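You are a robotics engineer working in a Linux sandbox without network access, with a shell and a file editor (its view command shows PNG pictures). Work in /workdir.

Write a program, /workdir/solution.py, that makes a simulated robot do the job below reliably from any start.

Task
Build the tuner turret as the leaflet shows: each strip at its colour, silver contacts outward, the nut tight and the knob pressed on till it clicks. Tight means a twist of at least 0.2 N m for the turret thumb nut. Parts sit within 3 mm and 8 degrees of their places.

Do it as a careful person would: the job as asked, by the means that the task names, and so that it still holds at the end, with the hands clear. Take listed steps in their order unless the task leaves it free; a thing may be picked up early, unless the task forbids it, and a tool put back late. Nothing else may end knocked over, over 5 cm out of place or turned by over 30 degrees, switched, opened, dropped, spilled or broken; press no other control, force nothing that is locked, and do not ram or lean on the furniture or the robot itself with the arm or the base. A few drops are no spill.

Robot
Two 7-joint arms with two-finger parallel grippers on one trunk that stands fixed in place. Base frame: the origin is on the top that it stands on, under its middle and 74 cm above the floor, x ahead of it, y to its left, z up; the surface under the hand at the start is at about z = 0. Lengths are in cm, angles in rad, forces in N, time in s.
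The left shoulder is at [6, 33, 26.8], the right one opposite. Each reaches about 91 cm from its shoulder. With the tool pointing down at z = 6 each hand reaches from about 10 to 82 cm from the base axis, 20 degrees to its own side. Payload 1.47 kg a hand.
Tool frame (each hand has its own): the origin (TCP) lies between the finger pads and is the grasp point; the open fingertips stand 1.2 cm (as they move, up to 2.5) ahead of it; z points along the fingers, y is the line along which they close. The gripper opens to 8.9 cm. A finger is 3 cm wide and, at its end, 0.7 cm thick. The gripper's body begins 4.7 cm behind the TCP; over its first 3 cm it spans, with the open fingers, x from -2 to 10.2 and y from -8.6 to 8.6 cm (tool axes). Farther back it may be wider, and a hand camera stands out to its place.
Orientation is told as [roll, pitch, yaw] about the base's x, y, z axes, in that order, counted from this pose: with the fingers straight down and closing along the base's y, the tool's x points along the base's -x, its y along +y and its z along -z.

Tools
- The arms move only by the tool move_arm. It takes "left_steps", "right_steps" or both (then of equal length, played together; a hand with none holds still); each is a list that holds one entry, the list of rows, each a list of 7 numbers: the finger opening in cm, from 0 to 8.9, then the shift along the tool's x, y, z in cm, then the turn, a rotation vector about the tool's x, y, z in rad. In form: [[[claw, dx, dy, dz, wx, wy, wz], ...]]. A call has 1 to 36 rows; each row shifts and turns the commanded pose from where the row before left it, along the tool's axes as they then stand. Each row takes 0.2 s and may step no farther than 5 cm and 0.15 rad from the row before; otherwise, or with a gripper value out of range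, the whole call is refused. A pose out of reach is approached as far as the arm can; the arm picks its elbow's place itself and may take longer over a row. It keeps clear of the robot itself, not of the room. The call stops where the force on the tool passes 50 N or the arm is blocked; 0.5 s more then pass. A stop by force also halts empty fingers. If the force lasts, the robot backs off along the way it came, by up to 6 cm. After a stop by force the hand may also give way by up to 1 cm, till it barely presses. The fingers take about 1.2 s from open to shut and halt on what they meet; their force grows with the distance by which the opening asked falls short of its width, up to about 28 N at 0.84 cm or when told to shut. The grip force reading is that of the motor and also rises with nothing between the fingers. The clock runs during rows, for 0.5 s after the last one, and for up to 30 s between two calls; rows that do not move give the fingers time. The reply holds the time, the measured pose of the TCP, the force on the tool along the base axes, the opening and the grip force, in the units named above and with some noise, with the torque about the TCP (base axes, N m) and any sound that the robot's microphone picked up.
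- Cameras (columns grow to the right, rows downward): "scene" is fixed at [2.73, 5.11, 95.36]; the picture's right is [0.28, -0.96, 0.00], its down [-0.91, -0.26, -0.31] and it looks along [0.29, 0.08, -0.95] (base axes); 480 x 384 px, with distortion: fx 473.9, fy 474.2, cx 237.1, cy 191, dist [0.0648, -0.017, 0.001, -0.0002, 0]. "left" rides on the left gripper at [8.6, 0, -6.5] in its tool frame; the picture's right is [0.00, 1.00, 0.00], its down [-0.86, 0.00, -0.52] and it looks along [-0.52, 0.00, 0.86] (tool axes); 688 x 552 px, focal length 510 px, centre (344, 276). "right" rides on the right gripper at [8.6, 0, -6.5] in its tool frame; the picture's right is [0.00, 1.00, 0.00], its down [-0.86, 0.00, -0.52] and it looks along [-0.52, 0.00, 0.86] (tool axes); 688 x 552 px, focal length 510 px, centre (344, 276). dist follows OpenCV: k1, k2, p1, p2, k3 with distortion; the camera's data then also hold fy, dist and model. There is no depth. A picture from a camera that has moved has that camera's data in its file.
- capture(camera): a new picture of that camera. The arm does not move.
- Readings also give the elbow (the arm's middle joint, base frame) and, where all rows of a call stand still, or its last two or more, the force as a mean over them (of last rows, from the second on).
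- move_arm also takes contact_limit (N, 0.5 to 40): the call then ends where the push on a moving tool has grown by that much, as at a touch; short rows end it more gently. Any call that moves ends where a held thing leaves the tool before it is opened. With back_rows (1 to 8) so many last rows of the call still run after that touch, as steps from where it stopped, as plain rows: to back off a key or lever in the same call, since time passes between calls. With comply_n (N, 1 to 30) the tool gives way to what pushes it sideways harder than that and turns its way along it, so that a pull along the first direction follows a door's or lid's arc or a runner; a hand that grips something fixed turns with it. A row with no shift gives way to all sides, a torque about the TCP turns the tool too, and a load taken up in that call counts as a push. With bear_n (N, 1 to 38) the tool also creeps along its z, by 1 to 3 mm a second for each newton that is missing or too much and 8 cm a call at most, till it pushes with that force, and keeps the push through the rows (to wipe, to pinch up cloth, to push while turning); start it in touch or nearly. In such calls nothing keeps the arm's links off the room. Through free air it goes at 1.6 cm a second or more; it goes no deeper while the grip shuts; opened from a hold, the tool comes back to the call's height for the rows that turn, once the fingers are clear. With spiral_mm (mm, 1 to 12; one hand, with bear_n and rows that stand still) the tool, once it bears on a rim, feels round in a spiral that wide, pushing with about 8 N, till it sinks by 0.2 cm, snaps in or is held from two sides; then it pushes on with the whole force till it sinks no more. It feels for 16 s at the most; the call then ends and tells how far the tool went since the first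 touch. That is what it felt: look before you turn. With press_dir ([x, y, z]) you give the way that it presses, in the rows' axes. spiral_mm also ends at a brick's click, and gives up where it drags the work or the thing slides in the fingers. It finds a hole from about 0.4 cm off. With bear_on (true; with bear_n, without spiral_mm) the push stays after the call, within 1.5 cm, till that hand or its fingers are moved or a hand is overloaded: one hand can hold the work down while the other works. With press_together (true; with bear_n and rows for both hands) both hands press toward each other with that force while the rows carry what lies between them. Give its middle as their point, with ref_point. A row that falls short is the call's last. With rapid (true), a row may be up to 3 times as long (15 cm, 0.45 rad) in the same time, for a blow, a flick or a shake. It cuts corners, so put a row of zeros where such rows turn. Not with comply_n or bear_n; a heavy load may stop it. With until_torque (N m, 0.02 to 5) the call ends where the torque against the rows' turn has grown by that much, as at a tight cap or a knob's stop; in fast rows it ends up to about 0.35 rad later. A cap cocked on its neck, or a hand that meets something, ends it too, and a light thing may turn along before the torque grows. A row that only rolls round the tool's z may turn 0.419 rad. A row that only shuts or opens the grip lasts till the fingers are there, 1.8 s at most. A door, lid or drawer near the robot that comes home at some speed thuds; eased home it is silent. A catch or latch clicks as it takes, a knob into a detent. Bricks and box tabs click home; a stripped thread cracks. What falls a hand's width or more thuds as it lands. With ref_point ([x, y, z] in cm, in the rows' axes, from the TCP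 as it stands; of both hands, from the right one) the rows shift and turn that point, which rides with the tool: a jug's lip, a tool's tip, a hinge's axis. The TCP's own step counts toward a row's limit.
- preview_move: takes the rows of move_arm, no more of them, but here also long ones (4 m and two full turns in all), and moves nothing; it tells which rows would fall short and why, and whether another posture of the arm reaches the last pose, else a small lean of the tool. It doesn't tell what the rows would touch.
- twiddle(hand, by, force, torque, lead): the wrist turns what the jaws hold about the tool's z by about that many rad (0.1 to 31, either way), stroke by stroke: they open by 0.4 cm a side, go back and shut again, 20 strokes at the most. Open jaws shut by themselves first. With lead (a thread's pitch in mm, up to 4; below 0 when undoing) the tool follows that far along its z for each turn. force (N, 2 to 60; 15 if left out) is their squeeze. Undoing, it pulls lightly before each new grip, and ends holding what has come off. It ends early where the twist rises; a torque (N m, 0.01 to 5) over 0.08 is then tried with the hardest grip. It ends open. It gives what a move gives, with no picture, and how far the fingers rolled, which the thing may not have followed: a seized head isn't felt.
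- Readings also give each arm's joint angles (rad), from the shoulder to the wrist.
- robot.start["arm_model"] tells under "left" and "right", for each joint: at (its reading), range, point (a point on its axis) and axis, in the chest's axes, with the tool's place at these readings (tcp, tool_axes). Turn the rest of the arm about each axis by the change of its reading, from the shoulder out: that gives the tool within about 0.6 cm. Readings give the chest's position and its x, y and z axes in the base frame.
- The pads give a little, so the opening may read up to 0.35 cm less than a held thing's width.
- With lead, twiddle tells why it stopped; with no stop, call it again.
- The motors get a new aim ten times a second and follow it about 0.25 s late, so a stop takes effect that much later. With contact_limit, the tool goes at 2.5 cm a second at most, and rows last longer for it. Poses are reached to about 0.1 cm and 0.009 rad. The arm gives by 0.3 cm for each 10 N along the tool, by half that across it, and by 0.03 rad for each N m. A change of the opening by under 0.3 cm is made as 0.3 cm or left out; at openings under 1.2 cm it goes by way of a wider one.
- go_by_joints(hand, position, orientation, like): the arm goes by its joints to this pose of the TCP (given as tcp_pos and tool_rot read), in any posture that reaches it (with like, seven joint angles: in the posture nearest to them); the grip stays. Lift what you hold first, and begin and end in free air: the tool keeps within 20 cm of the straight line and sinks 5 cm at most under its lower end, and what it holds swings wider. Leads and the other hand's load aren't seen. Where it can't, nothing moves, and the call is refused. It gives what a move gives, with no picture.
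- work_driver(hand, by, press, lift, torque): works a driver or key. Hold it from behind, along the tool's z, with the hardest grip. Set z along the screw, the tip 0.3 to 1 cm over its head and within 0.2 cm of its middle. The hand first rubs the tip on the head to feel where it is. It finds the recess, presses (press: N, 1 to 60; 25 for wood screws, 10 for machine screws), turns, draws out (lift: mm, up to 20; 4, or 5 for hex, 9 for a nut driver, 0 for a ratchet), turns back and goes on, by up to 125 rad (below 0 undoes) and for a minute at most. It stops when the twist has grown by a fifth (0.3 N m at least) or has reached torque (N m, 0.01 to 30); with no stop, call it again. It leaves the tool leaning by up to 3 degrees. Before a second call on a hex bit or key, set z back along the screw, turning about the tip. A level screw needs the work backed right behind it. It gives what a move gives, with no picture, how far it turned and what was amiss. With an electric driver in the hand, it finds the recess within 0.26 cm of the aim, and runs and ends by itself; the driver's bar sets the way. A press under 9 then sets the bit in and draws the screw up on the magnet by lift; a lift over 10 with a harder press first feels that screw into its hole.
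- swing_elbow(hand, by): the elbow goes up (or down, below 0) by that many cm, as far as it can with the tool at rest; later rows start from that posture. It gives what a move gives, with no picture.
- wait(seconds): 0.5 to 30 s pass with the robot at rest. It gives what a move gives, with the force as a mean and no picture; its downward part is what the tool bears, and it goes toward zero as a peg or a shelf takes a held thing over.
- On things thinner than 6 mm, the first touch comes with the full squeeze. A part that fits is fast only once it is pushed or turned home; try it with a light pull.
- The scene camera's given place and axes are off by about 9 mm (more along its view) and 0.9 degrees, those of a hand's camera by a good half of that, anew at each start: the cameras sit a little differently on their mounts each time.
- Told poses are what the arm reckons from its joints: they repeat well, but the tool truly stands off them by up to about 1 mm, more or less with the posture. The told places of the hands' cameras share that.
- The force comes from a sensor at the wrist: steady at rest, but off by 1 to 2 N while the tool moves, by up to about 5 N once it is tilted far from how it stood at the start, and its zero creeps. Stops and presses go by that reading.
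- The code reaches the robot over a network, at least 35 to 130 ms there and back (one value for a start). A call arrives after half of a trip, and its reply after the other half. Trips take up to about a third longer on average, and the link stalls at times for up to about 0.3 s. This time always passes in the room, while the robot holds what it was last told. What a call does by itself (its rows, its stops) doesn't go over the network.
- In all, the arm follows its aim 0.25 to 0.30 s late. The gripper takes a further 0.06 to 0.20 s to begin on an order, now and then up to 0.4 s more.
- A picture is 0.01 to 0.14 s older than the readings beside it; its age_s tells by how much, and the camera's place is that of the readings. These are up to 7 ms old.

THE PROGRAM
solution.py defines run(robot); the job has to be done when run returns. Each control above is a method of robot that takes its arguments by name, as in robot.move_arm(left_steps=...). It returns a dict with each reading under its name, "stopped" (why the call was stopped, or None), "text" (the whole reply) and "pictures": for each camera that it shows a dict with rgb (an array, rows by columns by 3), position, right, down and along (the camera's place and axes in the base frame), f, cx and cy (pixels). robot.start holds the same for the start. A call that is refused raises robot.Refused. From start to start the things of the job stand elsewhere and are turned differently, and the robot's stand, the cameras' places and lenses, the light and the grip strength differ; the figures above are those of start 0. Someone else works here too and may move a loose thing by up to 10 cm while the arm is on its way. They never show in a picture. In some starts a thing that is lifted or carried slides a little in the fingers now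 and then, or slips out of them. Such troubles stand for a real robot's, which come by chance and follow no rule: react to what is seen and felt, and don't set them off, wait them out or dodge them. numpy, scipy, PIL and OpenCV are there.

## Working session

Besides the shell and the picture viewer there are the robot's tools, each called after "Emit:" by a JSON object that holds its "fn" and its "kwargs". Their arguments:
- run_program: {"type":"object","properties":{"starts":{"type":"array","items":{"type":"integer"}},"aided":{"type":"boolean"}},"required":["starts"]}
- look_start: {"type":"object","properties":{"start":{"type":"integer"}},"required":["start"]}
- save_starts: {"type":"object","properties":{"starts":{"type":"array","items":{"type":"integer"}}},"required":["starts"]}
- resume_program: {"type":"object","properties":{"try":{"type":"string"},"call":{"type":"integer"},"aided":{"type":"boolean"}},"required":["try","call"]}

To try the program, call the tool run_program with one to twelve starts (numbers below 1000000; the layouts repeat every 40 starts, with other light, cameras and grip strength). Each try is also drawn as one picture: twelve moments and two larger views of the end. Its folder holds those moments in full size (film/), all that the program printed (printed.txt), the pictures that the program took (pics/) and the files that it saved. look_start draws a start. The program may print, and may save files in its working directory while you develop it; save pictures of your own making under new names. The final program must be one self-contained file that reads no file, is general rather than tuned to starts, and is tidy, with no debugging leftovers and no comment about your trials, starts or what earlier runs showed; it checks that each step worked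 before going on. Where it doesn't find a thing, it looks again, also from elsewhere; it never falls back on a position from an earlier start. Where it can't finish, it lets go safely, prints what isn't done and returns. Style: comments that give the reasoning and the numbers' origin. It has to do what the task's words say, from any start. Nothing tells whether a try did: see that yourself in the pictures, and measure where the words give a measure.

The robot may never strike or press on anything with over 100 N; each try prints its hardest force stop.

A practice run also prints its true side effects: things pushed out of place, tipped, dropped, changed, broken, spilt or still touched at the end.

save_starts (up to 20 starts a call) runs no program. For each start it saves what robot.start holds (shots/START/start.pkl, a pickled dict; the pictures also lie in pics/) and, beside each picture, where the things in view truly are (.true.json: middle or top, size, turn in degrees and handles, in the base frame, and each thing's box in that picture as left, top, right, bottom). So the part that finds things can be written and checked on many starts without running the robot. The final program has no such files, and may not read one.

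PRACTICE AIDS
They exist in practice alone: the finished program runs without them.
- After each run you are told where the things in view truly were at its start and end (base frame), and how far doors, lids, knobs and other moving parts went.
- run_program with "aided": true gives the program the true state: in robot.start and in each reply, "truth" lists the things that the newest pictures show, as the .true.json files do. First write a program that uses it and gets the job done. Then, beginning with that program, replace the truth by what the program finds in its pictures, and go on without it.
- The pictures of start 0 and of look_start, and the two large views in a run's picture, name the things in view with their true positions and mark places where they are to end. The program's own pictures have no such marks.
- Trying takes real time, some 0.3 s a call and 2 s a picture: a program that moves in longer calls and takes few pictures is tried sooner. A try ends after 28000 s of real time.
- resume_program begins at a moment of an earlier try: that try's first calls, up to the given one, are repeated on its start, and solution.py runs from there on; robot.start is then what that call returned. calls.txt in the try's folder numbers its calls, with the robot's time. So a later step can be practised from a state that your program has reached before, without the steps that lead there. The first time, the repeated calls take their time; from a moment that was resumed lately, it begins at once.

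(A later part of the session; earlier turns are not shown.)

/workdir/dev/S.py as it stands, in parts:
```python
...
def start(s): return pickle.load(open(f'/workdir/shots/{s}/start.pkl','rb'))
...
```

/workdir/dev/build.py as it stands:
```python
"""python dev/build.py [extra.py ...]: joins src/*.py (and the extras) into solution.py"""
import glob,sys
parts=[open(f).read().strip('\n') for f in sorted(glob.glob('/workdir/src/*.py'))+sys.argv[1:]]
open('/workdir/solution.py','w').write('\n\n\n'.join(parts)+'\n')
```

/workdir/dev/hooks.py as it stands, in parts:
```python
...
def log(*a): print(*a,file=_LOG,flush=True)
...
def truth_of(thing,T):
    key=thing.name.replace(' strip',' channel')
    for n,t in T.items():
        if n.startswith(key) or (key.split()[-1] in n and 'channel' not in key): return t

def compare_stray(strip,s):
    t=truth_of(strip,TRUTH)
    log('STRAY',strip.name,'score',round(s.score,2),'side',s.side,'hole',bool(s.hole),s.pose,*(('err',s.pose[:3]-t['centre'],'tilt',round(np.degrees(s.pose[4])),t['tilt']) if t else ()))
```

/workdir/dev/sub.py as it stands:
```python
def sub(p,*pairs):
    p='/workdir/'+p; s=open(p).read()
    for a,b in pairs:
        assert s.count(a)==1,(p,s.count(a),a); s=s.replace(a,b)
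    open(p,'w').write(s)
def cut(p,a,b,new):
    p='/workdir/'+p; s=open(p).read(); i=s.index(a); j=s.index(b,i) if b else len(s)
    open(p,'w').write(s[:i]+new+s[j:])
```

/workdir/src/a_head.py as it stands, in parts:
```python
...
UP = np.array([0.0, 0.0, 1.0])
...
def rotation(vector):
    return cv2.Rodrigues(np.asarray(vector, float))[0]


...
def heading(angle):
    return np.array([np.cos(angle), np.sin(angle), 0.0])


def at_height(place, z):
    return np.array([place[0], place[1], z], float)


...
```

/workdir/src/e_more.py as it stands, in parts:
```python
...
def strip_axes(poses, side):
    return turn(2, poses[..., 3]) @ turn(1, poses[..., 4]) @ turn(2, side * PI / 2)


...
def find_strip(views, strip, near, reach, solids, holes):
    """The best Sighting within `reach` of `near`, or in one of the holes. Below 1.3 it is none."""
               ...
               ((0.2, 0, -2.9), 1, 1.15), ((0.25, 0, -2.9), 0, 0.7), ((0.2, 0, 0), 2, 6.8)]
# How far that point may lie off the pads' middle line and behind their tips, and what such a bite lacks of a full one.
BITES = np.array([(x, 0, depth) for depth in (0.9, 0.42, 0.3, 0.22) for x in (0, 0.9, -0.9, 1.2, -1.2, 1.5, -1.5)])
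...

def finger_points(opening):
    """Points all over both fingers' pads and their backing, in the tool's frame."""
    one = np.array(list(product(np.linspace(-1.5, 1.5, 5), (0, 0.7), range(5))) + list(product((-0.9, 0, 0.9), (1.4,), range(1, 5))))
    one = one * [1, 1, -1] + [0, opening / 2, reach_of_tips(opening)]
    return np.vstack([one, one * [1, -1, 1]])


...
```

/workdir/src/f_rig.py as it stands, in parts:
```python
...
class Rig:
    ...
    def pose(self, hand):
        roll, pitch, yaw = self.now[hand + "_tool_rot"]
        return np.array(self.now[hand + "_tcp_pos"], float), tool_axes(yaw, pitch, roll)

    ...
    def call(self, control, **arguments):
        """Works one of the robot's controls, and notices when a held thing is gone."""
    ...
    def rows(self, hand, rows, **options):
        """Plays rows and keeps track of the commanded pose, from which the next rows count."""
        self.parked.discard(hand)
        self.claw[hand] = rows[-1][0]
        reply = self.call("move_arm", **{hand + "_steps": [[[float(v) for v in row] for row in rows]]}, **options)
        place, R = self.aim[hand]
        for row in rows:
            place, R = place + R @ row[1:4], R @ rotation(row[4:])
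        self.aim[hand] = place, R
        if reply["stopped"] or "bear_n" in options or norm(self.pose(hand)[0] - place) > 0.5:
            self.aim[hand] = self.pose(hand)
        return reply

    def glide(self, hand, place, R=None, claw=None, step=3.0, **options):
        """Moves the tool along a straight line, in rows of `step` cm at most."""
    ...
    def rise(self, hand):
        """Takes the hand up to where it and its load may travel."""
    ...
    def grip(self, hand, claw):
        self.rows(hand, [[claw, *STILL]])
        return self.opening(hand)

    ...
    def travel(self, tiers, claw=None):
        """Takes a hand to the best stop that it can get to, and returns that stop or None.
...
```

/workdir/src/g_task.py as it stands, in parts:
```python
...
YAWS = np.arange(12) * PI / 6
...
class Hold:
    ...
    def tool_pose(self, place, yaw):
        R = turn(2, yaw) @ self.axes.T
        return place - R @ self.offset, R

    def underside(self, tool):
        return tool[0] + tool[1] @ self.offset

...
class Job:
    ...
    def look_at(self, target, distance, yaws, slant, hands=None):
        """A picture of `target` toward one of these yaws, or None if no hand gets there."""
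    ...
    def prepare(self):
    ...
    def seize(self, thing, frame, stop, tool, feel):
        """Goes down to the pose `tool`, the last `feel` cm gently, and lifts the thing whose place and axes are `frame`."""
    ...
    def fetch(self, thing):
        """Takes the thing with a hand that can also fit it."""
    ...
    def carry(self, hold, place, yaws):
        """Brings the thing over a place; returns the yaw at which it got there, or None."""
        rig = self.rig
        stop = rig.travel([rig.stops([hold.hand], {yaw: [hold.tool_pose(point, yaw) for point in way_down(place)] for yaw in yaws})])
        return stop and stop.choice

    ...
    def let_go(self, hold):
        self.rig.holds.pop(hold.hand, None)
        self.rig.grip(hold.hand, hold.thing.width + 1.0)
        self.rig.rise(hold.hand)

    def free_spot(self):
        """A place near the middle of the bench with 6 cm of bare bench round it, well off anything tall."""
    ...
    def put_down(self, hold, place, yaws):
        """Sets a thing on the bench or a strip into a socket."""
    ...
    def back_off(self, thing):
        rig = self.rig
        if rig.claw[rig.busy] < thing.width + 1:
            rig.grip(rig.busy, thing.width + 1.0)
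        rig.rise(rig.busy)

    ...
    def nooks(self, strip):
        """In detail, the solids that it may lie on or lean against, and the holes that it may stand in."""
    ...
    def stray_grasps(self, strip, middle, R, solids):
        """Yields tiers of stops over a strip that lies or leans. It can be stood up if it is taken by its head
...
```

```bash
cd /workdir && head -12 runs/033_start49/printed.txt; grep -A4 "^stray left stand 1.2 2.9 \[31.64" runs/032_start46/log.txt | cut -c1-200;  for d in runs/032*; do awk '/^stray.*stand/{s=$0; n=0} s&&/contact_limit.: 5/{print s; print "     ", substr($0,1,130); s=""} /^SLID|isn.t where|missed|^TRUTH.*lying/{if(f)print "        ",substr($0,1,130)} /^stray/{f=1} /^FITTED/{f=0}' $d/log.txt; done | sed 's/  */ /g; s/move_arm//; s/{.contact_limit.: 5}//' | cut -c1-125 | grep -v SLID | head -120
```

```text
spot [32.6  5.4  0. ]
0 0 z 2.54 F [0.2, -0.3, 0.2] open 1.15 model 2.5 [0.   0.   0.52]
0.13 0 z 2.72 F [0.2, -0.3, 0.2] open 1.15 model 2.67 [0.   0.13 0.52]
0.26 0 z 2.85 F [0.4, -0.5, 0.6] open 1.15 model 2.8 [0.   0.26 0.  ]
0.39 0 z 2.93 F [0.6, -0.4, 0.9] open 1.15 model 2.88 [0.   0.39 0.  ]
0.52 0 z 2.94 F [0.7, -1.0, 0.7] open 1.15 model 2.91 [-0.    0.52 -0.  ]
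0.79 0 z 2.87 F [0.0, -1.4, 1.2] open 1.15 model 2.83 [ 0.    0.79 -0.52]
-0.13 0 z 2.72 F [0.1, 0.2, 0.2] open 1.15 model 2.67 [-0.   -0.13  0.  ]
-0.26 0 z 2.84 F [-0.3, 0.4, 0.0] open 1.15 model 2.8 [-0.   -0.26  0.  ]
-0.52 0 z 2.95 F [-0.3, 0.9, 0.0] open 1.15 model 2.91 [-0.   -0.52 -0.  ]
0 0.35 z 2.77 F [-0.2, 0.1, 0.9] open 1.15 model 2.5 [ 0.35 -0.   -0.53]
(np.float64(2.6903692512503175), 0.0)
stray left stand 1.2 2.9 [31.64  6.56  2.96] [ 0.   -0.26 -2.61]
  move_arm left t=331.6 p=[31.65, 6.52, 10.99] F=[-0.2, 0.2, -0.4] o=2.16  
  move_arm left t=335.4 p=[31.68, 6.6, 3.03] F=[-0.1, 0.2, -0.4] o=2.16 {'contact_limit': 6} 
  move_arm left t=336.5 p=[31.67, 6.6, 3.03] F=[-0.1, 0.3, -0.1] o=0.0  
SETBACK stray the fingers missed the orange strip 
stray right stand 1.2 2.1 [35.13 3.37 3. ] [-0. 0.79 -1.55]
  right t=290.0 p=[35.09, 4.42, 6.81] F=[0.3, -0.2, 0.6] o=1.21  ["stopped in row 13 (right hand): th
 TRUTH red channel strip lying err [0.04 0.04 0. ] tilt 0 dyaw -0.0
 TRUTH blue channel strip lying err [-0.03 -0.02 0. ] tilt 0 dyaw 0.4
 TRUTH pink channel strip lying err [-0.08 0.07 0. ] tilt 0 dyaw 0.4
 SETBACK the fingers missed the pink strip 
 TRUTH pink channel strip lying err [ 0.01 -0.08 0. ] tilt 0 dyaw 0.3
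stray left stand 1.2 2.3 [34.49 33.54 4.01] [ 0. -0.26 3.11]
  left t=439.3 p=[29.71, 2.62, 6.69] F=[0.3, 0.5, 2.7] o=1.21  ["stopped in row 13 (left hand): the f
 TRUTH blue channel strip lying err [0.05 0.08 0. ] tilt 0 dyaw -0.0
 SETBACK stray the fingers missed the white strip 
stray right stand 1.2 2.2 [27.36 1.6 3. ] [-0. 0.79 0.52]
  right t=819.1 p=[30.21, 5.7, 6.88] F=[-0.8, -0.5, 1.2] o=1.21  ["stopped in row 13 (right hand): th
 SETBACK the white strip isn't where it was 
stray right stand 1.2 2.0 [28.37 8.94 3.11] [ 0. -0.52 -1.04]
  right t=990.8 p=[31.56, 3.34, 2.83] F=[-0.5, -0.7, 0.9] o=1.21  ["stopped in row 13 (right hand): t
stray right stand 1.2 2.0 [30.08 5.95 3.11] [ 0. -0.52 -1.05]
  right t=1069.2 p=[33.57, 2.35, 6.37] F=[0.6, 0.8, 0.7] o=1.21  ["stopped in row 13 (right hand): th
 TRUTH white channel strip lying err [-0.01 0. 0. ] tilt 0 dyaw -0.0
stray left stand 1.2 3.3 [24.94 42.35 5.96] [ 0. -0.26 0.57]
  left t=1278.4 p=[32.57, 5.57, 5.84] F=[0.6, -0.1, -1.1] o=1.21  ["stopped in row 13 (left hand): th
 SETBACK the pink strip isn't where it was 
stray left stand 1.2 2.2 [33.98 8.13 3.11] [ 0. -0.52 -2.1 ]
  left t=1381.5 p=[32.61, 5.71, 6.2] F=[0.4, 0.2, -1.2] o=1.21  ["stopped in row 13 (left hand): the 
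 TRUTH pink channel strip lying err [-0.04 -0. 0. ] tilt 0 dyaw -0.0
stray left stand 1.2 1.7 [25.98 36.79 5.24] [-0. 0.52 1.24]
  left t=1540.4 p=[31.36, 5.4, 6.69] F=[0.8, -1.0, -1.1] o=1.21  ["stopped in row 13 (left hand): the
 SETBACK the teal strip isn't where it was 
 TRUTH teal channel strip lying err [ 0.06 -0.01 0. ] tilt 0 dyaw -6.2
stray left stand 1.2 3.3 [31.09 36.84 2.96] [ 0. -0.26 -2.71]
  left t=251.2 p=[35.23, 3.89, 5.82] F=[0.5, 0.1, 1.3] o=1.2  ["stopped in row 13 (left hand): the fo
 TRUTH orange channel strip lying err [-0.1 0.01 0. ] tilt 2 dyaw 1.0
stray right stand 1.2 1.0 [28.48 14.87 4.99] [ 0. -0.26 -1.58]
  right t=611.2 p=[34.34, 7.81, 6.78] F=[1.6, -1.0, -1.1] o=1.2  ["stopped in row 13 (right hand): th
 SETBACK the white strip isn't where it was 
stray right stand 1.2 1.9 [38.72 0.5 3.01] [ 0. 0.79 -1.03]
  right t=703.4 p=[36.42, 4.21, 7.05] F=[-0.9, 0.6, 1.4] o=1.2  ["stopped in row 13 (right hand): the
 TRUTH white channel strip lying err [-0.01 0.06 0. ] tilt 0 dyaw -0.0
stray left stand 1.2 2.1 [37.29 18.97 6. ] [-0. 0.79 -1.24]
  left t=917.0 p=[35.22, 3.81, 6.42] F=[0.1, -0.6, 0.1] o=1.2  
 TRUTH pink channel strip lying err [-0.02 1.04 -3. ] tilt 86 dyaw 1.0
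 SETBACK the fingers missed the pink strip 
stray left stand 1.2 2.0 [35.24 4.52 3.11] [ 0. -0.52 1.58]
  left t=1020.0 p=[35.25, 3.66, 6.2] F=[0.6, -1.1, 2.1] o=1.2  
 SETBACK the pink strip isn't where it was 
stray left stand 1.2 2.3 [35.26 10.92 2.96] [ 0. -0.26 -1.57]
  left t=1110.2 p=[35.19, 3.86, 6.13] F=[0.2, -0.8, 0.8] o=1.2  ["stopped in row 13 (left hand): the 
 SETBACK the pink strip isn't where it was 
stray left stand 1.2 2.3 [35.19 10.86 2.96] [ 0. -0.26 -1.57]
  left t=1198.9 p=[35.21, 3.86, 6.13] F=[0.6, -0.6, 0.6] o=1.2  ["stopped in row 13 (left hand): the 
 TRUTH pink channel strip lying err [-0.02 0.01 0. ] tilt 0 dyaw 1.0
stray left stand 1.2 2.5 [27.31 6.15 2.96] [ 0. -0.26 -0.51]
  left t=414.9 p=[30.54, 7.03, 5.85] F=[4.7, 2.0, -0.5] o=1.2  ["stopped in row 13 (left hand): the f
 SETBACK the yellow strip isn't where it was 
stray left stand 1.2 2.2 [34.35 8.77 3.11] [ 0. -0.52 -2.42]
  left t=526.9 p=[30.62, 7.13, 6.19] F=[3.7, 1.9, -0.1] o=1.2  ["stopped in row 13 (left hand): the f
 TRUTH yellow channel strip lying err [ 0.01 -0.07 0. ] tilt 0 dyaw -0.0
 SETBACK stray the fingers missed the purple strip 
stray left stand 1.2 0.8 [35.65 53.51 9.67] [ 0.28 0.51 -1.75]
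  left t=819.6 p=[28.95, 5.7, 7.58] F=[0.4, 2.2, 0.1] o=1.2  ["stopped in row 13 (left hand): the for
 SETBACK the purple strip isn't where it was 
stray right stand 1.2 2.2 [31.81 -0.74 3.11] [-0. -0.52 1.7 ]
  right t=948.0 p=[31.64, 3.79, 6.15] F=[0.1, -0.4, 1.0] o=1.2  ["stopped in row 13 (right hand): the
 TRUTH purple channel strip lying err [ 0.04 -0.04 0. ] tilt 0 dyaw -0.0
stray left stand 1.2 3.0 [28.23 2.9 2.96] [ 0. -0.26 1.06]
  left t=1446.3 p=[30.5, 6.91, 5.8] F=[4.9, 2.6, -0.9] o=1.2  ["stopped in row 13 (left hand): the fo
 TRUTH brown channel strip lying err [-0.07 -0. 0. ] tilt 0 dyaw -0.0
stray right stand 1.2 2.2 [29.42 2.25 3.11] [ 0. -0.52 1.58]
  right t=1764.8 p=[27.34, 3.74, 6.1] F=[-0.1, -0.1, 0.9] o=1.2  ["stopped in row 13 (right hand): th
 TRUTH teal channel strip lying err [-1.55 -1. -3. ] tilt 86 dyaw 0.0
 SETBACK the fingers missed the teal strip 
stray right stand 1.2 2.3 [25.57 2.74 2.96] [ 0. -0.26 0.53]
  right t=1888.7 p=[27.41, 6.16, 5.99] F=[0.4, 0.5, 0.5] o=1.2  ["stopped in row 13 (right hand): the
 TRUTH teal channel strip lying err [-0.03 0.01 0. ] tilt 0 dyaw -0.0
 SETBACK stray the fingers missed the green strip 
 TRUTH green channel strip lying err [-0.05 -0. 0. ] tilt 0 dyaw -0.1
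stray left stand 1.2 0.4 [30.45 26.84 9.9 ] [ 0. 0.26 -1.01]
  left t=1529.8 p=[27.08, 11.22, 12.4] F=[0.5, 0.5, 0.4] o=1.2  
stray right stand 1.2 2.3 [32.2 -3.07 2.96] [ 0. -0.26 -2.1 ]
  right t=1923.9 p=[33.02, -6.16, 6.05] F=[0.8, -0.2, 1.3] o=1.2  ["stopped in row 13 (right hand): t
 TRUTH grey channel strip lying err [0.02 0.1 0. ] tilt 0 dyaw -0.0
 TRUTH pink channel strip lying err [-0. 0.02 0. ] tilt 0 dyaw -0.1
stray left stand 1.2 3.0 [32.49 44.57 2.96] [ 0. -0.26 -3.07]
  left t=2230.6 p=[25.39, 5.13, 12.45] F=[0.8, -2.1, 1.8] o=1.2  
 SETBACK stray the fingers missed the orange strip 
stray left stand 1.2 2.9 [31.64 6.56 2.96] [ 0. -0.26 -2.61]
  left t=428.6 p=[32.39, 5.4, 2.7] F=[-0.5, 0.3, 0.3] o=1.21  ["stopped in row 13 (left hand): the fo
stray right stand 1.2 2.2 [32.41 5.37 3.11] [ 0. -0.52 -3.13]
  right t=522.2 p=[31.73, 4.27, 6.1] F=[0.9, -0.1, 0.9] o=1.21  ["stopped in row 13 (right hand): the
 TRUTH orange channel strip lying err [-0.02 0.12 0. ] tilt 0 dyaw -0.0
stray right stand 1.2 2.1 [31.32 2.53 3. ] [-0. 0.79 -1.06]
  right t=856.5 p=[30.83, 3.32, 6.88] F=[0.5, 0.0, 1.2] o=1.21  ["stopped in row 13 (right hand): the
 TRUTH blue channel strip lying err [-0.04 0.05 0. ] tilt 0 dyaw 0.0
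stray left stand 1.2 2.9 [43.54 38.95 2.96] [ 0. -0.26 -2.97]
  left t=493.4 p=[21.35, -5.6, 5.82] F=[-0.8, -0.3, 0.5] o=1.2  ["stopped in row 13 (left hand): the 
 TRUTH purple channel strip lying err [0.01 0.06 0. ] tilt 0 dyaw -0.0
stray left stand 1.2 2.4 [19.36 -1.59 3.11] [ 0. -0.52 -1.58]
  left t=818.2 p=[21.82, -4.43, 6.26] F=[-0.5, -0.2, 1.0] o=1.2  ["stopped in row 13 (left hand): the
 TRUTH brown channel strip lying err [ 0. -0.11 0. ] tilt 2 dyaw -0.0
 SETBACK stray the fingers missed the teal strip 
stray right stand 1.2 2.1 [34.33 2.51 3. ] [ 0. 0.79 -1.03]
  right t=306.8 p=[34.72, 4.24, 6.81] F=[0.1, -1.3, 1.6] o=1.21  ["stopped in row 13 (right hand): th
 TRUTH red channel strip lying err [0.05 0.04 0. ] tilt 0 dyaw -0.0
stray left stand 1.2 3.0 [25.78 50.94 3.11] [ 0. -0.52 3.07]
  left t=691.6 p=[33.9, 7.5, 6.24] F=[0.9, 0.1, 0.9] o=1.21  ["stopped in row 13 (left hand): the for
 TRUTH grey channel strip lying err [ 0. -0.04 0. ] tilt 0 dyaw -0.0
```

```bash
cd /workdir && cat > /tmp/edit3.py <<'EOF'
exec(open('/workdir/dev/sub.py').read())
cut('src/e_more.py','# How far that point may','def finger_points','''# How far that point may lie off the pads' middle line and behind their tips, and the share of a head that the pads then miss.
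BITES = np.array(list(product(np.linspace(-1.5, 1.5, 11), [0], (0.8, 0.55, 0.42, 0.33, 0.24, 0.15))))
BITE_LACKS = 1 - np.minimum((2.2 - np.abs(BITES[:, 0])) / 1.6, 1) * (BITES[:, 2] + 0.6) / 1.4 + 0.02 * np.abs(BITES[:, 0])


''')
EOF
python /tmp/edit3.py; cat > dev/x_stand.py <<'EOF'
def run(robot):
    job=Job(robot); rig=job.rig; job.prepare()
    rng=np.random.default_rng(int(abs(sum(robot.start['right_tcp_pos']))*100+job.block[0]*1000))
    strip=job.strips[0]; solids,holes=job.nooks(strip); spot=job.free_spot()
    def T():
        t=truth_of(strip,{t['name']:t for t in rig.now['truth']}); return (t['tilt'],t['centre'][2]) if t else None
    lying=False
    for n in range(12):
        try:
            if not lying:
                hold=job.fetch(strip); yaw=job.carry(hold,spot,[rng.choice(YAWS)] ) 
                if yaw is None: yaw=job.carry(hold,spot,YAWS)
                p,R=hold.tool_pose(spot+0.5*UP,yaw); a=rng.uniform(0,7)
                rig.glide(hold.hand,p,rotation(0.15*heading(a))@R); job.let_go(hold)
            views=list(filter(None,(job.look_at(at_height(spot,2),30,YAWS[k:k+3],0.4) for k in (0,4,8))))
            s=find_strip(views,strip,at_height(spot,2),10,solids,[]); compare_stray(strip,s)
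            R=strip_axes(s.pose,s.side)
            if R[2,2]>0.99: strip.place,strip.yaw=s.pose[:3]-3.4*UP,np.arctan2(R[1,0],R[0,0]); lying=False; continue
            tier=next(job.stray_grasps(strip,s.pose[:3],R,solids))
            leans=sorted({round(float(np.arccos(-x.pose[1][2,2])),2) for x in tier})
            if not leans:
                stop=rig.travel(job.stray_grasps(strip,s.pose[:3],R,solids),1.7); thing,frame,tool=stop.choice
                job.put_down(job.seize(thing,frame,stop,tool,3.0),spot,[rng.choice(YAWS) for _ in range(3)]); lying=True; continue
            lean=rng.choice(leans); lying=True
            stop=rig.travel([[x for x in tier if abs(np.arccos(-x.pose[1][2,2])-lean)<0.02]],1.7)
            thing,frame,tool=stop.choice; bite=(s.pose[:3]+2.7*R[:,2]-tool[0])@tool[1]
            variant=rng.integers(3); head=f'RES side {s.side} lean {lean} bite {abs(bite[0]):.1f} {2.5-bite[2]:.2f} var {variant} {stop.hand}'
            try: hold=job.seize(thing,frame,stop,tool,3.0)
            except Setback as e: log(head,e,T()); job.back_off(strip); continue
            hand=hold.hand; rec=[T()]
            yaw=job.carry(hold,spot,YAWS)
            rig.glide(hand,*hold.tool_pose(spot+0.8*UP,yaw)); rec.append(T())
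            if variant==0: rig.glide(hand,*hold.tool_pose(spot-0.3*UP,yaw),step=0.3,contact_limit=5)
            elif variant==1: rig.glide(hand,*hold.tool_pose(spot-0.3*UP,yaw),step=0.05,contact_limit=1.5)
            else: rig.glide(hand,*hold.tool_pose(spot+0.02*UP,yaw),step=0.1)
            rec.append(T()); z=hold.underside(rig.pose(hand))[2]; rig.holds.pop(hand)
            rig.grip(hand,2.2); rec.append(T()); rig.call('wait',seconds=0.5); rec.append(T()); rig.rise(hand); rec.append(T())
            log(head,f'z {z:.2f}',rec)
            lying=rec[-1] is None or rec[-1][0]>10; strip.place,strip.yaw=spot,yaw
        except Setback as e:
            log('SETBACK',e); job.back_off(strip); lying=True
        except Trouble as e:
            log('TROUBLE',e); return
EOF
python dev/build.py dev/hooks.py dev/x_stand.py
```

```text
(no output)
```

Emit:
{"fn": "run_program", "kwargs": {"starts": [42,44,46,49,51,52], "aided": true}}

```text
start 42: the program ran to its end; ended at 941 s after 621 calls; force stops 0; side effects: none; picture: runs/034_start42/film.png
truly, at the start (base frame, cm): red channel strip middle [26.1, 39.4, 3.9], turned -94.0 degrees; orange channel strip middle [22.1, 51.7, 3.9], turned -94.0 degrees; yellow channel strip middle [26.8, 47.3, 3.9], turned -94.0 degrees; green channel strip middle [31.4, 43.0, 3.9], turned -94.0 degrees; blue channel strip middle [21.1, 39.8, 3.9], turned -94.0 degrees; purple channel strip middle [32.1, 50.9, 3.9], turned -94.0 degrees; grey channel strip middle [21.8, 47.7, 3.9], turned -94.0 degrees; white channel strip middle [26.4, 43.4, 3.9], turned -94.0 degrees; brown channel strip middle [31.1, 39.0, 3.9], turned -94.0 degrees; black channel strip middle [27.1, 51.3, 3.9], turned -94.0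 degrees; pink channel strip middle [31.7, 46.9, 3.9], turned -94.0 degrees; teal channel strip middle [21.5, 43.7, 3.9], turned -94.0 degrees; retaining plate middle [34.9, 13.1, 0.7], turned -121.0 degrees; detent star middle [44.0, 38.7, 0.6], turned 170.0 degrees; nylon collar middle [38.4, 29.7, 0.5], turned 78.0 degrees; channel knob middle [24.8, 7.8, 1.0], turned -124.0 degrees
truly, at the end (base frame, cm): red channel strip middle [31.9, 4.7, 3.4], turned -89.0 degrees; orange channel strip middle [22.1, 51.7, 3.9], turned -94.0 degrees; yellow channel strip middle [26.8, 47.3, 3.9], turned -94.0 degrees; green channel strip middle [31.4, 43.0, 3.9], turned -94.0 degrees; purple channel strip middle [32.1, 50.9, 3.9], turned -94.0 degrees; grey channel strip middle [21.8, 47.7, 3.9], turned -94.0 degrees; white channel strip middle [26.4, 43.4, 3.9], turned -94.0 degrees; black channel strip middle [27.1, 51.3, 3.9], turned -94.0 degrees; pink channel strip middle [31.7, 46.9, 3.9], turned -94.0 degrees; teal channel strip middle [21.5, 43.7, 3.9], turned -94.0 degrees; retaining plate middle [34.9, 13.1, 0.7], turned -121.0 degrees; detent star middle [44.0, 38.7, 0.6], turned 170.0 degrees; channel knob middle [24.8, 7.8, 1.0], turned -124.0 degrees; ion trap middle [30.7, -6.5, 0.5], turned 0.0 degrees; focus magnet middle [23.0, -7.0, 0.7], turned -90.0 degrees; turret drum middle [27.0, 28.0, 8.1], turned -90.0 degrees

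start 44: the program ran to its end; ended at 954 s after 594 calls; force stops 0; side effects: none; picture: runs/034_start44/film.png
truly, at the start (base frame, cm): red channel strip middle [29.5, 43.6, 3.9], turned -109.0 degrees; orange channel strip middle [28.6, 56.6, 3.9], turned -109.0 degrees; yellow channel strip middle [32.0, 51.2, 3.9], turned -109.0 degrees; green channel strip middle [35.5, 45.8, 3.9], turned -109.0 degrees; blue channel strip middle [24.7, 45.2, 3.9], turned -109.0 degrees; purple channel strip middle [38.0, 53.4, 3.9], turned -109.0 degrees; grey channel strip middle [27.3, 52.8, 3.9], turned -109.0 degrees; white channel strip middle [30.7, 47.4, 3.9], turned -109.0 degrees; brown channel strip middle [34.2, 42.0, 3.9], turned -109.0 degrees; black channel strip middle [33.3, 55.0, 3.9], turned -109.0 degrees; pink channel strip middle [36.7, 49.6, 3.9], turned -109.0 degrees; teal channel strip middle [26.0, 49.0, 3.9], turned -109.0 degrees; retaining plate middle [38.3, 5.0, 0.7], turned -66.0 degrees; detent star middle [20.1, 6.2, 0.6], turned -161.0 degrees; nylon collar middle [35.2, 18.0, 0.5], turned -26.0 degrees; channel knob middle [32.1, 12.9, 1.0], turned 172.0 degrees
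truly, at the end (base frame, cm): red channel strip middle [27.4, 6.1, 0.4], turned 60.0 degrees; orange channel strip middle [28.6, 56.6, 3.9], turned -109.0 degrees; yellow channel strip middle [32.0, 51.2, 3.9], turned -109.0 degrees; green channel strip middle [35.5, 45.8, 3.9], turned -109.0 degrees; blue channel strip middle [24.7, 45.2, 3.9], turned -109.0 degrees; purple channel strip middle [38.0, 53.4, 3.9], turned -109.0 degrees; grey channel strip middle [27.3, 52.8, 3.9], turned -109.0 degrees; white channel strip middle [30.7, 47.4, 3.9], turned -109.0 degrees; brown channel strip middle [34.2, 42.0, 3.9], turned -109.0 degrees; black channel strip middle [33.3, 55.0, 3.9], turned -109.0 degrees; pink channel strip middle [36.7, 49.6, 3.9], turned -109.0 degrees; teal channel strip middle [26.0, 49.0, 3.9], turned -109.0 degrees; retaining plate middle [38.3, 5.0, 0.7], turned -66.0 degrees; detent star middle [20.1, 6.2, 0.6], turned -161.0 degrees; nylon collar middle [35.2, 18.0, 0.5], turned -26.0 degrees; turret thumb nut middle [13.9, 21.4, 0.7], turned 120.0 degrees

start 46: the program ran to its end; ended at 980 s after 656 calls; force stops 0; side effects: none; picture: runs/034_start46/film.png
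truly, at the start (base frame, cm): red channel strip middle [18.3, 43.1, 3.9], turned -123.0 degrees; orange channel strip middle [20.7, 55.9, 3.9], turned -123.0 degrees; yellow channel strip middle [22.7, 49.8, 3.9], turned -123.0 degrees; green channel strip middle [24.6, 43.7, 3.9], turned -123.0 degrees; blue channel strip middle [14.1, 45.8, 3.9], turned -123.0 degrees; purple channel strip middle [29.0, 50.3, 3.9], turned -123.0 degrees; grey channel strip middle [18.5, 52.5, 3.9], turned -123.0 degrees; white channel strip middle [20.5, 46.4, 3.9], turned -123.0 degrees; brown channel strip middle [22.4, 40.3, 3.9], turned -123.0 degrees; black channel strip middle [24.9, 53.1, 3.9], turned -123.0 degrees; pink channel strip middle [26.8, 47.0, 3.9], turned -123.0 degrees; teal channel strip middle [16.3, 49.2, 3.9], turned -123.0 degrees; retaining plate middle [38.0, 2.3, 0.7], turned 75.0 degrees; detent star middle [41.3, 29.2, 0.6], turned 63.0 degrees; nylon collar middle [29.8, 14.1, 0.5], turned -54.0 degrees; turret thumb nut middle [23.3, 9.1, 0.7], turned 52.0 degrees
truly, at the end (base frame, cm): red channel strip middle [29.5, 5.2, 3.4], turned -121.0 degrees; orange channel strip middle [20.7, 55.9, 3.9], turned -123.0 degrees; retaining plate middle [38.0, 2.3, 0.7], turned 75.0 degrees; nylon collar middle [29.8, 14.1, 0.5], turned -54.0 degrees; turret thumb nut middle [23.3, 9.1, 0.7], turned 52.0 degrees; ion trap middle [30.7, -6.5, 0.5], turned 0.0 degrees; focus magnet middle [23.0, -7.0, 0.7], turned -90.0 degrees; blue centring ring middle [30.4, -12.8, 0.4], turned -120.0 degrees; turret drum middle [27.0, 28.0, 8.1], turned -90.0 degrees; red centring ring middle [22.8, -14.5, 0.4], turned -70.0 degrees; deflection yoke middle [30.0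, -20.8, 1.6], turned -50.0 degrees; rubber cushion ring middle [22.2, -21.5, 0.4], turned -90.0 degrees; turret leaflet middle [59.1, 25.9, 13.3], turned -93.0 degrees

start 49: the program ran to its end; ended at 987 s after 659 calls; force stops 0; side effects: none; picture: runs/034_start49/film.png
truly, at the start (base frame, cm): red channel strip middle [30.6, 32.3, 3.9], turned -115.0 degrees; orange channel strip middle [31.2, 45.3, 3.9], turned -115.0 degrees; yellow channel strip middle [34.0, 39.5, 3.9], turned -115.0 degrees; green channel strip middle [36.8, 33.7, 3.9], turned -115.0 degrees; blue channel strip middle [26.1, 34.4, 3.9], turned -115.0 degrees; purple channel strip middle [40.3, 41.0, 3.9], turned -115.0 degrees; grey channel strip middle [29.5, 41.6, 3.9], turned -115.0 degrees; white channel strip middle [32.3, 35.9, 3.9], turned -115.0 degrees; brown channel strip middle [35.1, 30.1, 3.9], turned -115.0 degrees; black channel strip middle [35.7, 43.1, 3.9], turned -115.0 degrees; pink channel strip middle [38.5, 37.4, 3.9], turned -115.0 degrees; teal channel strip middle [27.8, 38.0, 3.9], turned -115.0 degrees; retaining plate middle [25.0, 0.2, 0.7], turned -79.0 degrees; detent star middle [40.5, -9.0, 0.6], turned 177.0 degrees; nylon collar middle [34.8, -5.2, 0.5], turned 102.0 degrees; turret thumb nut middle [16.0, 18.7, 0.7], turned 127.0 degrees
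truly, at the end (base frame, cm): red channel strip middle [32.5, 5.4, 3.4], turned 31.0 degrees; orange channel strip middle [31.2, 45.3, 3.9], turned -115.0 degrees; yellow channel strip middle [34.0, 39.5, 3.9], turned -115.0 degrees; green channel strip middle [36.8, 33.7, 3.9], turned -115.0 degrees; blue channel strip middle [26.1, 34.4, 3.9], turned -115.0 degrees; purple channel strip middle [40.3, 41.0, 3.9], turned -115.0 degrees; grey channel strip middle [29.5, 41.7, 3.9], turned -115.0 degrees; white channel strip middle [32.3, 35.9, 3.9], turned -115.0 degrees; brown channel strip middle [35.1, 30.1, 3.9], turned -115.0 degrees; black channel strip middle [35.7, 43.1, 3.9], turned -115.0 degrees; pink channel strip middle [38.5, 37.4, 3.9], turned -115.0 degrees; teal channel strip middle [27.8, 38.0, 3.9], turned -115.0 degrees; retaining plate middle [25.0, 0.2, 0.7], turned -79.0 degrees; detent star middle [40.5, -9.0, 0.6], turned 177.0 degrees; nylon collar middle [34.8, -5.2, 0.5], turned 102.0 degrees; turret thumb nut middle [16.0, 18.7, 0.7], turned 127.0 degrees

start 51: the program ran to its end; ended at 931 s after 565 calls; force stops 0; side effects: none; picture: runs/034_start51/film.png
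truly, at the start (base frame, cm): red channel strip middle [28.9, 23.9, 3.9], turned -89.0 degrees; orange channel strip middle [23.7, 35.8, 3.9], turned -89.0 degrees; yellow channel strip middle [28.8, 31.9, 3.9], turned -89.0 degrees; green channel strip middle [33.9, 28.0, 3.9], turned -89.0 degrees; blue channel strip middle [23.9, 23.8, 3.9], turned -89.0 degrees; purple channel strip middle [33.7, 36.0, 3.9], turned -89.0 degrees; grey channel strip middle [23.8, 31.8, 3.9], turned -89.0 degrees; white channel strip middle [28.9, 27.9, 3.9], turned -89.0 degrees; brown channel strip middle [33.9, 24.0, 3.9], turned -89.0 degrees; black channel strip middle [28.7, 35.9, 3.9], turned -89.0 degrees; pink channel strip middle [33.8, 32.0, 3.9], turned -89.0 degrees; teal channel strip middle [23.9, 27.8, 3.9], turned -89.0 degrees; retaining plate middle [32.8, -12.6, 0.7], turned -147.0 degrees; detent star middle [39.4, 8.1, 0.6], turned -41.0 degrees; nylon collar middle [39.9, 19.6, 0.5], turned -130.0 degrees; turret thumb nut middle [12.9, 8.1, 0.7], turned 158.0 degrees
truly, at the end (base frame, cm): red channel strip middle [39.5, -2.1, 0.4], turned 180.0 degrees; orange channel strip middle [23.7, 35.8, 3.9], turned -89.0 degrees; retaining plate middle [32.8, -12.6, 0.7], turned -147.0 degrees; detent star middle [39.4, 8.1, 0.6], turned -41.0 degrees; turret thumb nut middle [12.9, 8.1, 0.7], turned 158.0 degrees; channel knob middle [10.4, 1.8, 1.0], turned 154.0 degrees; turret drum middle [27.0, 8.0, 8.1], turned -90.0 degrees; turret leaflet middle [59.5, 13.1, 13.3], turned -80.0 degrees; strip block middle [28.6, 29.9, 1.5], turned -89.0 degrees; ion trap middle [30.7, -26.5, 0.5], turned 0.0 degrees; focus magnet middle [23.0, -27.0, 0.7], turned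 -90.0 degrees; blue centring ring middle [30.4, -32.9, 0.4], turned -120.0 degrees

start 52: the program ran to its end; ended at 974 s after 618 calls; force stops 0; side effects: none; picture: runs/034_start52/film.png
truly, at the start (base frame, cm): red channel strip middle [29.0, 25.1, 3.9], turned -75.0 degrees; orange channel strip middle [21.1, 35.4, 3.9], turned -75.0 degrees; yellow channel strip middle [27.0, 32.8, 3.9], turned -75.0 degrees; green channel strip middle [32.8, 30.2, 3.9], turned -75.0 degrees; blue channel strip middle [24.2, 23.8, 3.9], turned -75.0 degrees; purple channel strip middle [30.8, 38.0, 3.9], turned -75.0 degrees; grey channel strip middle [22.1, 31.5, 3.9], turned -75.0 degrees; white channel strip middle [28.0, 29.0, 3.9], turned -75.0 degrees; brown channel strip middle [33.9, 26.4, 3.9], turned -75.0 degrees; black channel strip middle [25.9, 36.7, 3.9], turned -75.0 degrees; pink channel strip middle [31.8, 34.1, 3.9], turned -75.0 degrees; teal channel strip middle [23.2, 27.7, 3.9], turned -75.0 degrees; retaining plate middle [31.7, -6.2, 0.7], turned -47.0 degrees; detent star middle [40.7, 9.9, 0.6], turned 31.0 degrees; nylon collar middle [8.5, 20.4, 0.5], turned -94.0 degrees; turret thumb nut middle [22.0, -10.7, 0.7], turned -155.0 degrees
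truly, at the end (base frame, cm): red channel strip middle [39.8, 1.9, 3.4], turned 30.0 degrees; orange channel strip middle [21.1, 35.4, 3.9], turned -75.0 degrees; yellow channel strip middle [27.0, 32.8, 3.9], turned -75.0 degrees; green channel strip middle [32.8, 30.2, 3.9], turned -75.0 degrees; blue channel strip middle [24.2, 23.8, 3.9], turned -75.0 degrees; purple channel strip middle [30.8, 38.0, 3.9], turned -75.0 degrees; grey channel strip middle [22.1, 31.5, 3.9], turned -75.0 degrees; white channel strip middle [28.0, 29.0, 3.9], turned -75.0 degrees; brown channel strip middle [33.9, 26.4, 3.9], turned -75.0 degrees; black channel strip middle [25.9, 36.7, 3.9], turned -75.0 degrees; pink channel strip middle [31.8, 34.1, 3.9], turned -75.0 degrees; teal channel strip middle [23.2, 27.7, 3.9], turned -75.0 degrees; retaining plate middle [31.7, -6.2, 0.7], turned -47.0 degrees; detent star middle [40.7, 10.0, 0.6], turned 31.0 degrees; nylon collar middle [8.5, 20.4, 0.5], turned -94.0 degrees; turret thumb nut middle [22.0, -10.7, 0.7], turned -155.0 degrees
```

```bash
cd /workdir; grep -h "^RES\|TROUBLE\|SETBACK" runs/034*/log.txt | sed 's/RES //' | sort -k3,4 -k1,2 | cut -c1-170; grep -c "^STRAY" runs/034*/log.txt
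```

```text
side 0 lean 0.26 bite 0.6 0.24 var 1 right z 0.03 [(90, 19.2), (1, 4.2), (1, 3.4), (0, 3.4), (0, 3.4), (0, 3.4)]
side 0 lean 0.26 bite 0.6 0.24 var 2 left z 0.03 [(90, 19.1), (0, 4.2), (0, 3.4), (75, 1.0), (86, 0.4), (86, 0.4)]
side 0 lean 0.26 bite 0.6 0.24 var 2 right the fingers missed the red strip (90, 0.6)
side 0 lean 0.26 bite 0.6 0.24 var 2 right z 0.05 [(90, 19.1), (1, 4.1), (1, 3.4), (0, 3.4), (0, 3.4), (0, 3.4)]
side 1 lean 0.26 bite 0.6 0.24 var 0 right z 0.05 [(90, 19.1), (0, 4.1), (0, 3.4), (0, 3.4), (0, 3.4), (0, 3.4)]
side 1 lean 0.26 bite 0.6 0.24 var 1 right z 0.10 [(90, 19.1), (1, 4.0), (1, 3.4), (0, 3.4), (0, 3.4), (0, 3.4)]
side 2 lean 0.26 bite 0.6 0.24 var 0 right z 0.02 [(85, 19.4), (1, 4.2), (1, 3.4), (0, 3.4), (0, 3.4), (0, 3.4)]
side 2 lean 0.26 bite 0.6 0.24 var 0 right z 0.05 [(85, 19.3), (0, 4.1), (0, 3.4), (0, 3.4), (0, 3.4), (0, 3.4)]
side 2 lean 0.26 bite 0.6 0.24 var 0 right z 0.15 [(86, 19.4), (0, 4.1), (0, 3.4), (82, 0.6), (86, 0.4), (86, 0.4)]
side 2 lean 0.26 bite 0.6 0.24 var 1 left z -0.00 [(86, 19.4), (0, 4.1), (0, 3.4), (2, 3.4), (2, 3.4), (2, 3.4)]
side 2 lean 0.26 bite 0.6 0.24 var 1 left z 0.06 [(86, 19.4), (0, 4.1), (0, 3.4), (78, 0.9), (86, 0.4), (86, 0.4)]
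side 2 lean 0.26 bite 0.6 0.24 var 1 right z 0.10 [(86, 19.4), (1, 4.0), (1, 3.4), (0, 3.4), (0, 3.4), (0, 3.4)]
side 2 lean 0.26 bite 0.6 0.24 var 1 right z 0.17 [(86, 19.3), (2, 4.0), (2, 3.4), (85, 0.5), (86, 0.4), (86, 0.4)]
side 2 lean 0.26 bite 0.6 0.24 var 2 left z -0.00 [(85, 19.4), (0, 4.2), (1, 3.4), (0, 3.4), (0, 3.4), (0, 3.4)]
side 2 lean 0.26 bite 0.6 0.24 var 2 left z 0.03 [(86, 19.3), (1, 4.2), (1, 3.5), (0, 3.4), (0, 3.4), (0, 3.4)]
side 2 lean 0.26 bite 0.6 0.24 var 2 left z 0.07 [(86, 19.4), (0, 4.0), (0, 3.4), (43, 2.5), (86, 0.4), (86, 0.4)]
side 2 lean 0.26 bite 0.6 0.24 var 2 right z 0.03 [(85, 19.4), (1, 4.2), (1, 3.4), (68, 1.4), (86, 0.4), (86, 0.4)]
side 2 lean 0.26 bite 0.6 0.24 var 2 right z 0.06 [(86, 19.4), (0, 4.1), (0, 3.4), (1, 3.4), (1, 3.4), (1, 3.4)]
side 2 lean 0.26 bite 0.6 0.24 var 2 right z 0.08 [(85, 19.4), (1, 4.2), (0, 3.4), (74, 1.1), (86, 0.4), (86, 0.4)]
side 2 lean 0.26 bite 0.6 0.24 var 2 right z 0.13 [(85, 19.4), (0, 4.1), (0, 3.4), (67, 1.4), (86, 0.4), (86, 0.4)]
side 2 lean 0.26 bite 0.6 0.24 var 2 right z 0.17 [(86, 19.3), (1, 4.0), (1, 3.4), (86, 0.4), (86, 0.4), (86, 0.4)]
side 2 lean 0.26 bite 1.2 0.33 var 2 left z 0.07 [(85, 19.4), (0, 4.1), (0, 3.4), (84, 0.5), (86, 0.4), (86, 0.4)]
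side 3 lean 0.26 bite 0.6 0.24 var 1 right z 0.07 [(90, 19.1), (1, 4.1), (1, 3.4), (4, 3.4), (4, 3.4), (86, 0.4)]
side 0 lean 0.52 bite 0.9 0.15 var 0 right z -0.00 [(90, 19.0), (0, 4.2), (0, 3.4), (85, 0.5), (86, 0.4), (86, 0.4)]
side 0 lean 0.52 bite 0.9 0.15 var 1 left z -0.06 [(90, 19.0), (0, 4.3), (0, 3.4), (86, 0.4), (86, 0.4), (86, 0.4)]
side 0 lean 0.52 bite 0.9 0.15 var 1 right the fingers missed the red strip (90, 0.6)
side 0 lean 0.52 bite 0.9 0.15 var 2 right the fingers met something over the red strip (90, 0.6)
side 0 lean 0.52 bite 0.9 0.15 var 2 right z 0.07 [(89, 19.0), (1, 4.3), (1, 3.5), (82, 0.6), (86, 0.4), (86, 0.4)]
side 0 lean 0.52 bite 0.9 0.15 var 2 right z 0.09 [(90, 19.1), (0, 4.2), (0, 3.5), (2, 3.4), (2, 3.4), (2, 3.4)]
side 1 lean 0.52 bite 0.9 0.15 var 0 left z 0.05 [(90, 19.2), (0, 4.2), (0, 3.4), (4, 3.4), (4, 3.4), (86, 0.4)]
side 1 lean 0.52 bite 0.9 0.15 var 0 right z 0.01 [(91, 19.1), (1, 4.2), (1, 3.4), (0, 3.4), (0, 3.4), (0, 3.4)]
side 2 lean 0.52 bite 0.9 0.15 var 0 left z 0.01 [(85, 19.4), (1, 4.2), (1, 3.4), (33, 2.9), (86, 0.4), (86, 0.4)]
side 2 lean 0.52 bite 0.9 0.15 var 0 left z 0.03 [(86, 19.4), (0, 4.2), (0, 3.4), (0, 3.4), (0, 3.4), (0, 3.4)]
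side 2 lean 0.52 bite 0.9 0.15 var 0 right z 0.06 [(85, 19.4), (1, 4.1), (1, 3.4), (66, 1.4), (86, 0.4), (86, 0.4)]
side 2 lean 0.52 bite 0.9 0.15 var 0 right z 0.06 [(85, 19.4), (1, 4.1), (1, 3.4), (80, 0.8), (86, 0.4), (86, 0.4)]
side 2 lean 0.52 bite 0.9 0.15 var 0 right z 0.16 [(85, 19.4), (1, 4.1), (1, 3.4), (0, 3.4), (0, 3.4), (0, 3.4)]
side 2 lean 0.52 bite 0.9 0.15 var 1 left z 0.04 [(86, 19.3), (1, 4.2), (1, 3.4), (15, 3.3), (86, 0.4), (86, 0.4)]
side 2 lean 0.52 bite 0.9 0.15 var 1 left z 0.06 [(86, 19.3), (0, 4.1), (0, 3.4), (32, 2.9), (86, 0.4), (86, 0.4)]
side 2 lean 0.52 bite 0.9 0.15 var 1 left z 0.08 [(86, 19.4), (1, 4.1), (1, 3.4), (0, 3.4), (0, 3.4), (0, 3.4)]
side 2 lean 0.52 bite 0.9 0.15 var 1 right z 0.04 [(85, 19.3), (1, 4.1), (1, 3.4), (0, 3.4), (0, 3.4), (0, 3.4)]
side 2 lean 0.52 bite 0.9 0.15 var 1 right z 0.09 [(85, 19.4), (1, 4.1), (1, 3.4), (0, 3.4), (0, 3.4), (0, 3.4)]
side 2 lean 0.52 bite 0.9 0.15 var 1 right z 0.09 [(86, 19.4), (0, 4.0), (0, 3.4), (0, 3.4), (0, 3.4), (0, 3.4)]
side 2 lean 0.52 bite 0.9 0.15 var 1 right z 0.16 [(85, 19.4), (4, 4.1), (4, 3.4), (86, 0.4), (86, 0.4), (86, 0.4)]
side 2 lean 0.52 bite 0.9 0.15 var 2 left z 0.09 [(84, 19.3), (2, 4.1), (3, 3.4), (85, 0.5), (86, 0.4), (86, 0.4)]
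side 2 lean 0.52 bite 0.9 0.15 var 2 left z 0.09 [(86, 19.4), (0, 4.1), (0, 3.4), (82, 0.7), (86, 0.4), (86, 0.4)]
side 2 lean 0.52 bite 0.9 0.15 var 2 right z 0.05 [(86, 19.4), (0, 4.2), (0, 3.4), (1, 3.4), (1, 3.4), (1, 3.4)]
side 2 lean 0.52 bite 0.9 0.15 var 2 right z 0.18 [(85, 19.4), (1, 4.0), (1, 3.4), (28, 3.0), (86, 0.4), (86, 0.4)]
side 0 lean 0.79 bite 1.2 0.33 var 1 left z 0.00 [(90, 19.1), (0, 4.2), (0, 3.4), (0, 3.4), (0, 3.4), (0, 3.4)]
side 0 lean 0.79 bite 1.2 0.33 var 2 left z 0.39 [(90, 19.1), (1, 3.8), (0, 3.4), (41, 2.6), (86, 0.4), (86, 0.4)]
side 1 lean 0.79 bite 1.2 0.33 var 1 left z 0.06 [(90, 19.1), (0, 4.1), (0, 3.4), (0, 3.4), (0, 3.4), (0, 3.4)]
side 2 lean 0.79 bite 1.2 0.33 var 0 left z -0.01 [(85, 19.4), (1, 4.2), (1, 3.4), (82, 0.6), (86, 0.4), (86, 0.4)]
side 2 lean 0.79 bite 1.2 0.33 var 0 left z 0.04 [(85, 19.3), (1, 4.2), (1, 3.4), (0, 3.4), (0, 3.4), (0, 3.4)]
side 2 lean 0.79 bite 1.2 0.33 var 0 right z -0.01 [(86, 19.4), (0, 4.2), (0, 3.4), (0, 3.4), (0, 3.4), (0, 3.4)]
side 2 lean 0.79 bite 1.2 0.33 var 0 right z 0.03 [(86, 19.4), (1, 4.1), (1, 3.4), (86, 0.4), (86, 0.4), (86, 0.4)]
side 2 lean 0.79 bite 1.2 0.33 var 0 right z 0.04 [(85, 19.4), (1, 4.1), (1, 3.4), (0, 3.4), (0, 3.4), (0, 3.4)]
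side 2 lean 0.79 bite 1.2 0.33 var 0 right z 0.04 [(85, 19.4), (1, 4.1), (1, 3.4), (0, 3.4), (0, 3.4), (0, 3.4)]
side 2 lean 0.79 bite 1.2 0.33 var 1 left z 0.14 [(86, 19.3), (0, 4.1), (0, 3.4), (0, 3.4), (0, 3.4), (0, 3.4)]
side 2 lean 0.79 bite 1.2 0.33 var 1 right z 0.01 [(85, 19.3), (1, 4.1), (1, 3.4), (0, 3.4), (0, 3.4), (0, 3.4)]
side 2 lean 0.79 bite 1.2 0.33 var 1 right z 0.01 [(85, 19.4), (1, 4.1), (1, 3.4), (0, 3.4), (0, 3.4), (0, 3.4)]
side 2 lean 0.79 bite 1.2 0.33 var 1 right z 0.13 [(85, 19.4), (1, 4.0), (1, 3.4), (82, 0.6), (86, 0.4), (86, 0.4)]
side 2 lean 0.79 bite 1.2 0.33 var 1 right z 0.13 [(86, 19.4), (1, 4.1), (1, 3.4), (0, 3.4), (0, 3.4), (0, 3.4)]
side 2 lean 0.79 bite 1.2 0.33 var 2 left z 0.11 [(85, 19.4), (0, 4.1), (0, 3.4), (86, 0.4), (86, 0.4), (86, 0.4)]
side 2 lean 0.79 bite 1.2 0.33 var 2 right z 0.06 [(85, 19.3), (0, 4.1), (0, 3.4), (65, 1.5), (86, 0.4), (86, 0.4)]
side 2 lean 0.79 bite 1.2 0.33 var 2 right z 0.11 [(85, 19.3), (1, 4.1), (1, 3.4), (83, 0.6), (86, 0.4), (86, 0.4)]
side 3 lean 0.79 bite 1.2 0.33 var 1 right z 0.02 [(90, 19.1), (0, 4.2), (0, 3.4), (4, 3.4), (4, 3.4), (86, 0.4)]
runs/034_start42/log.txt:12
runs/034_start44/log.txt:12
runs/034_start46/log.txt:12
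runs/034_start49/log.txt:12
runs/034_start51/log.txt:12
runs/034_start52/log.txt:12
```

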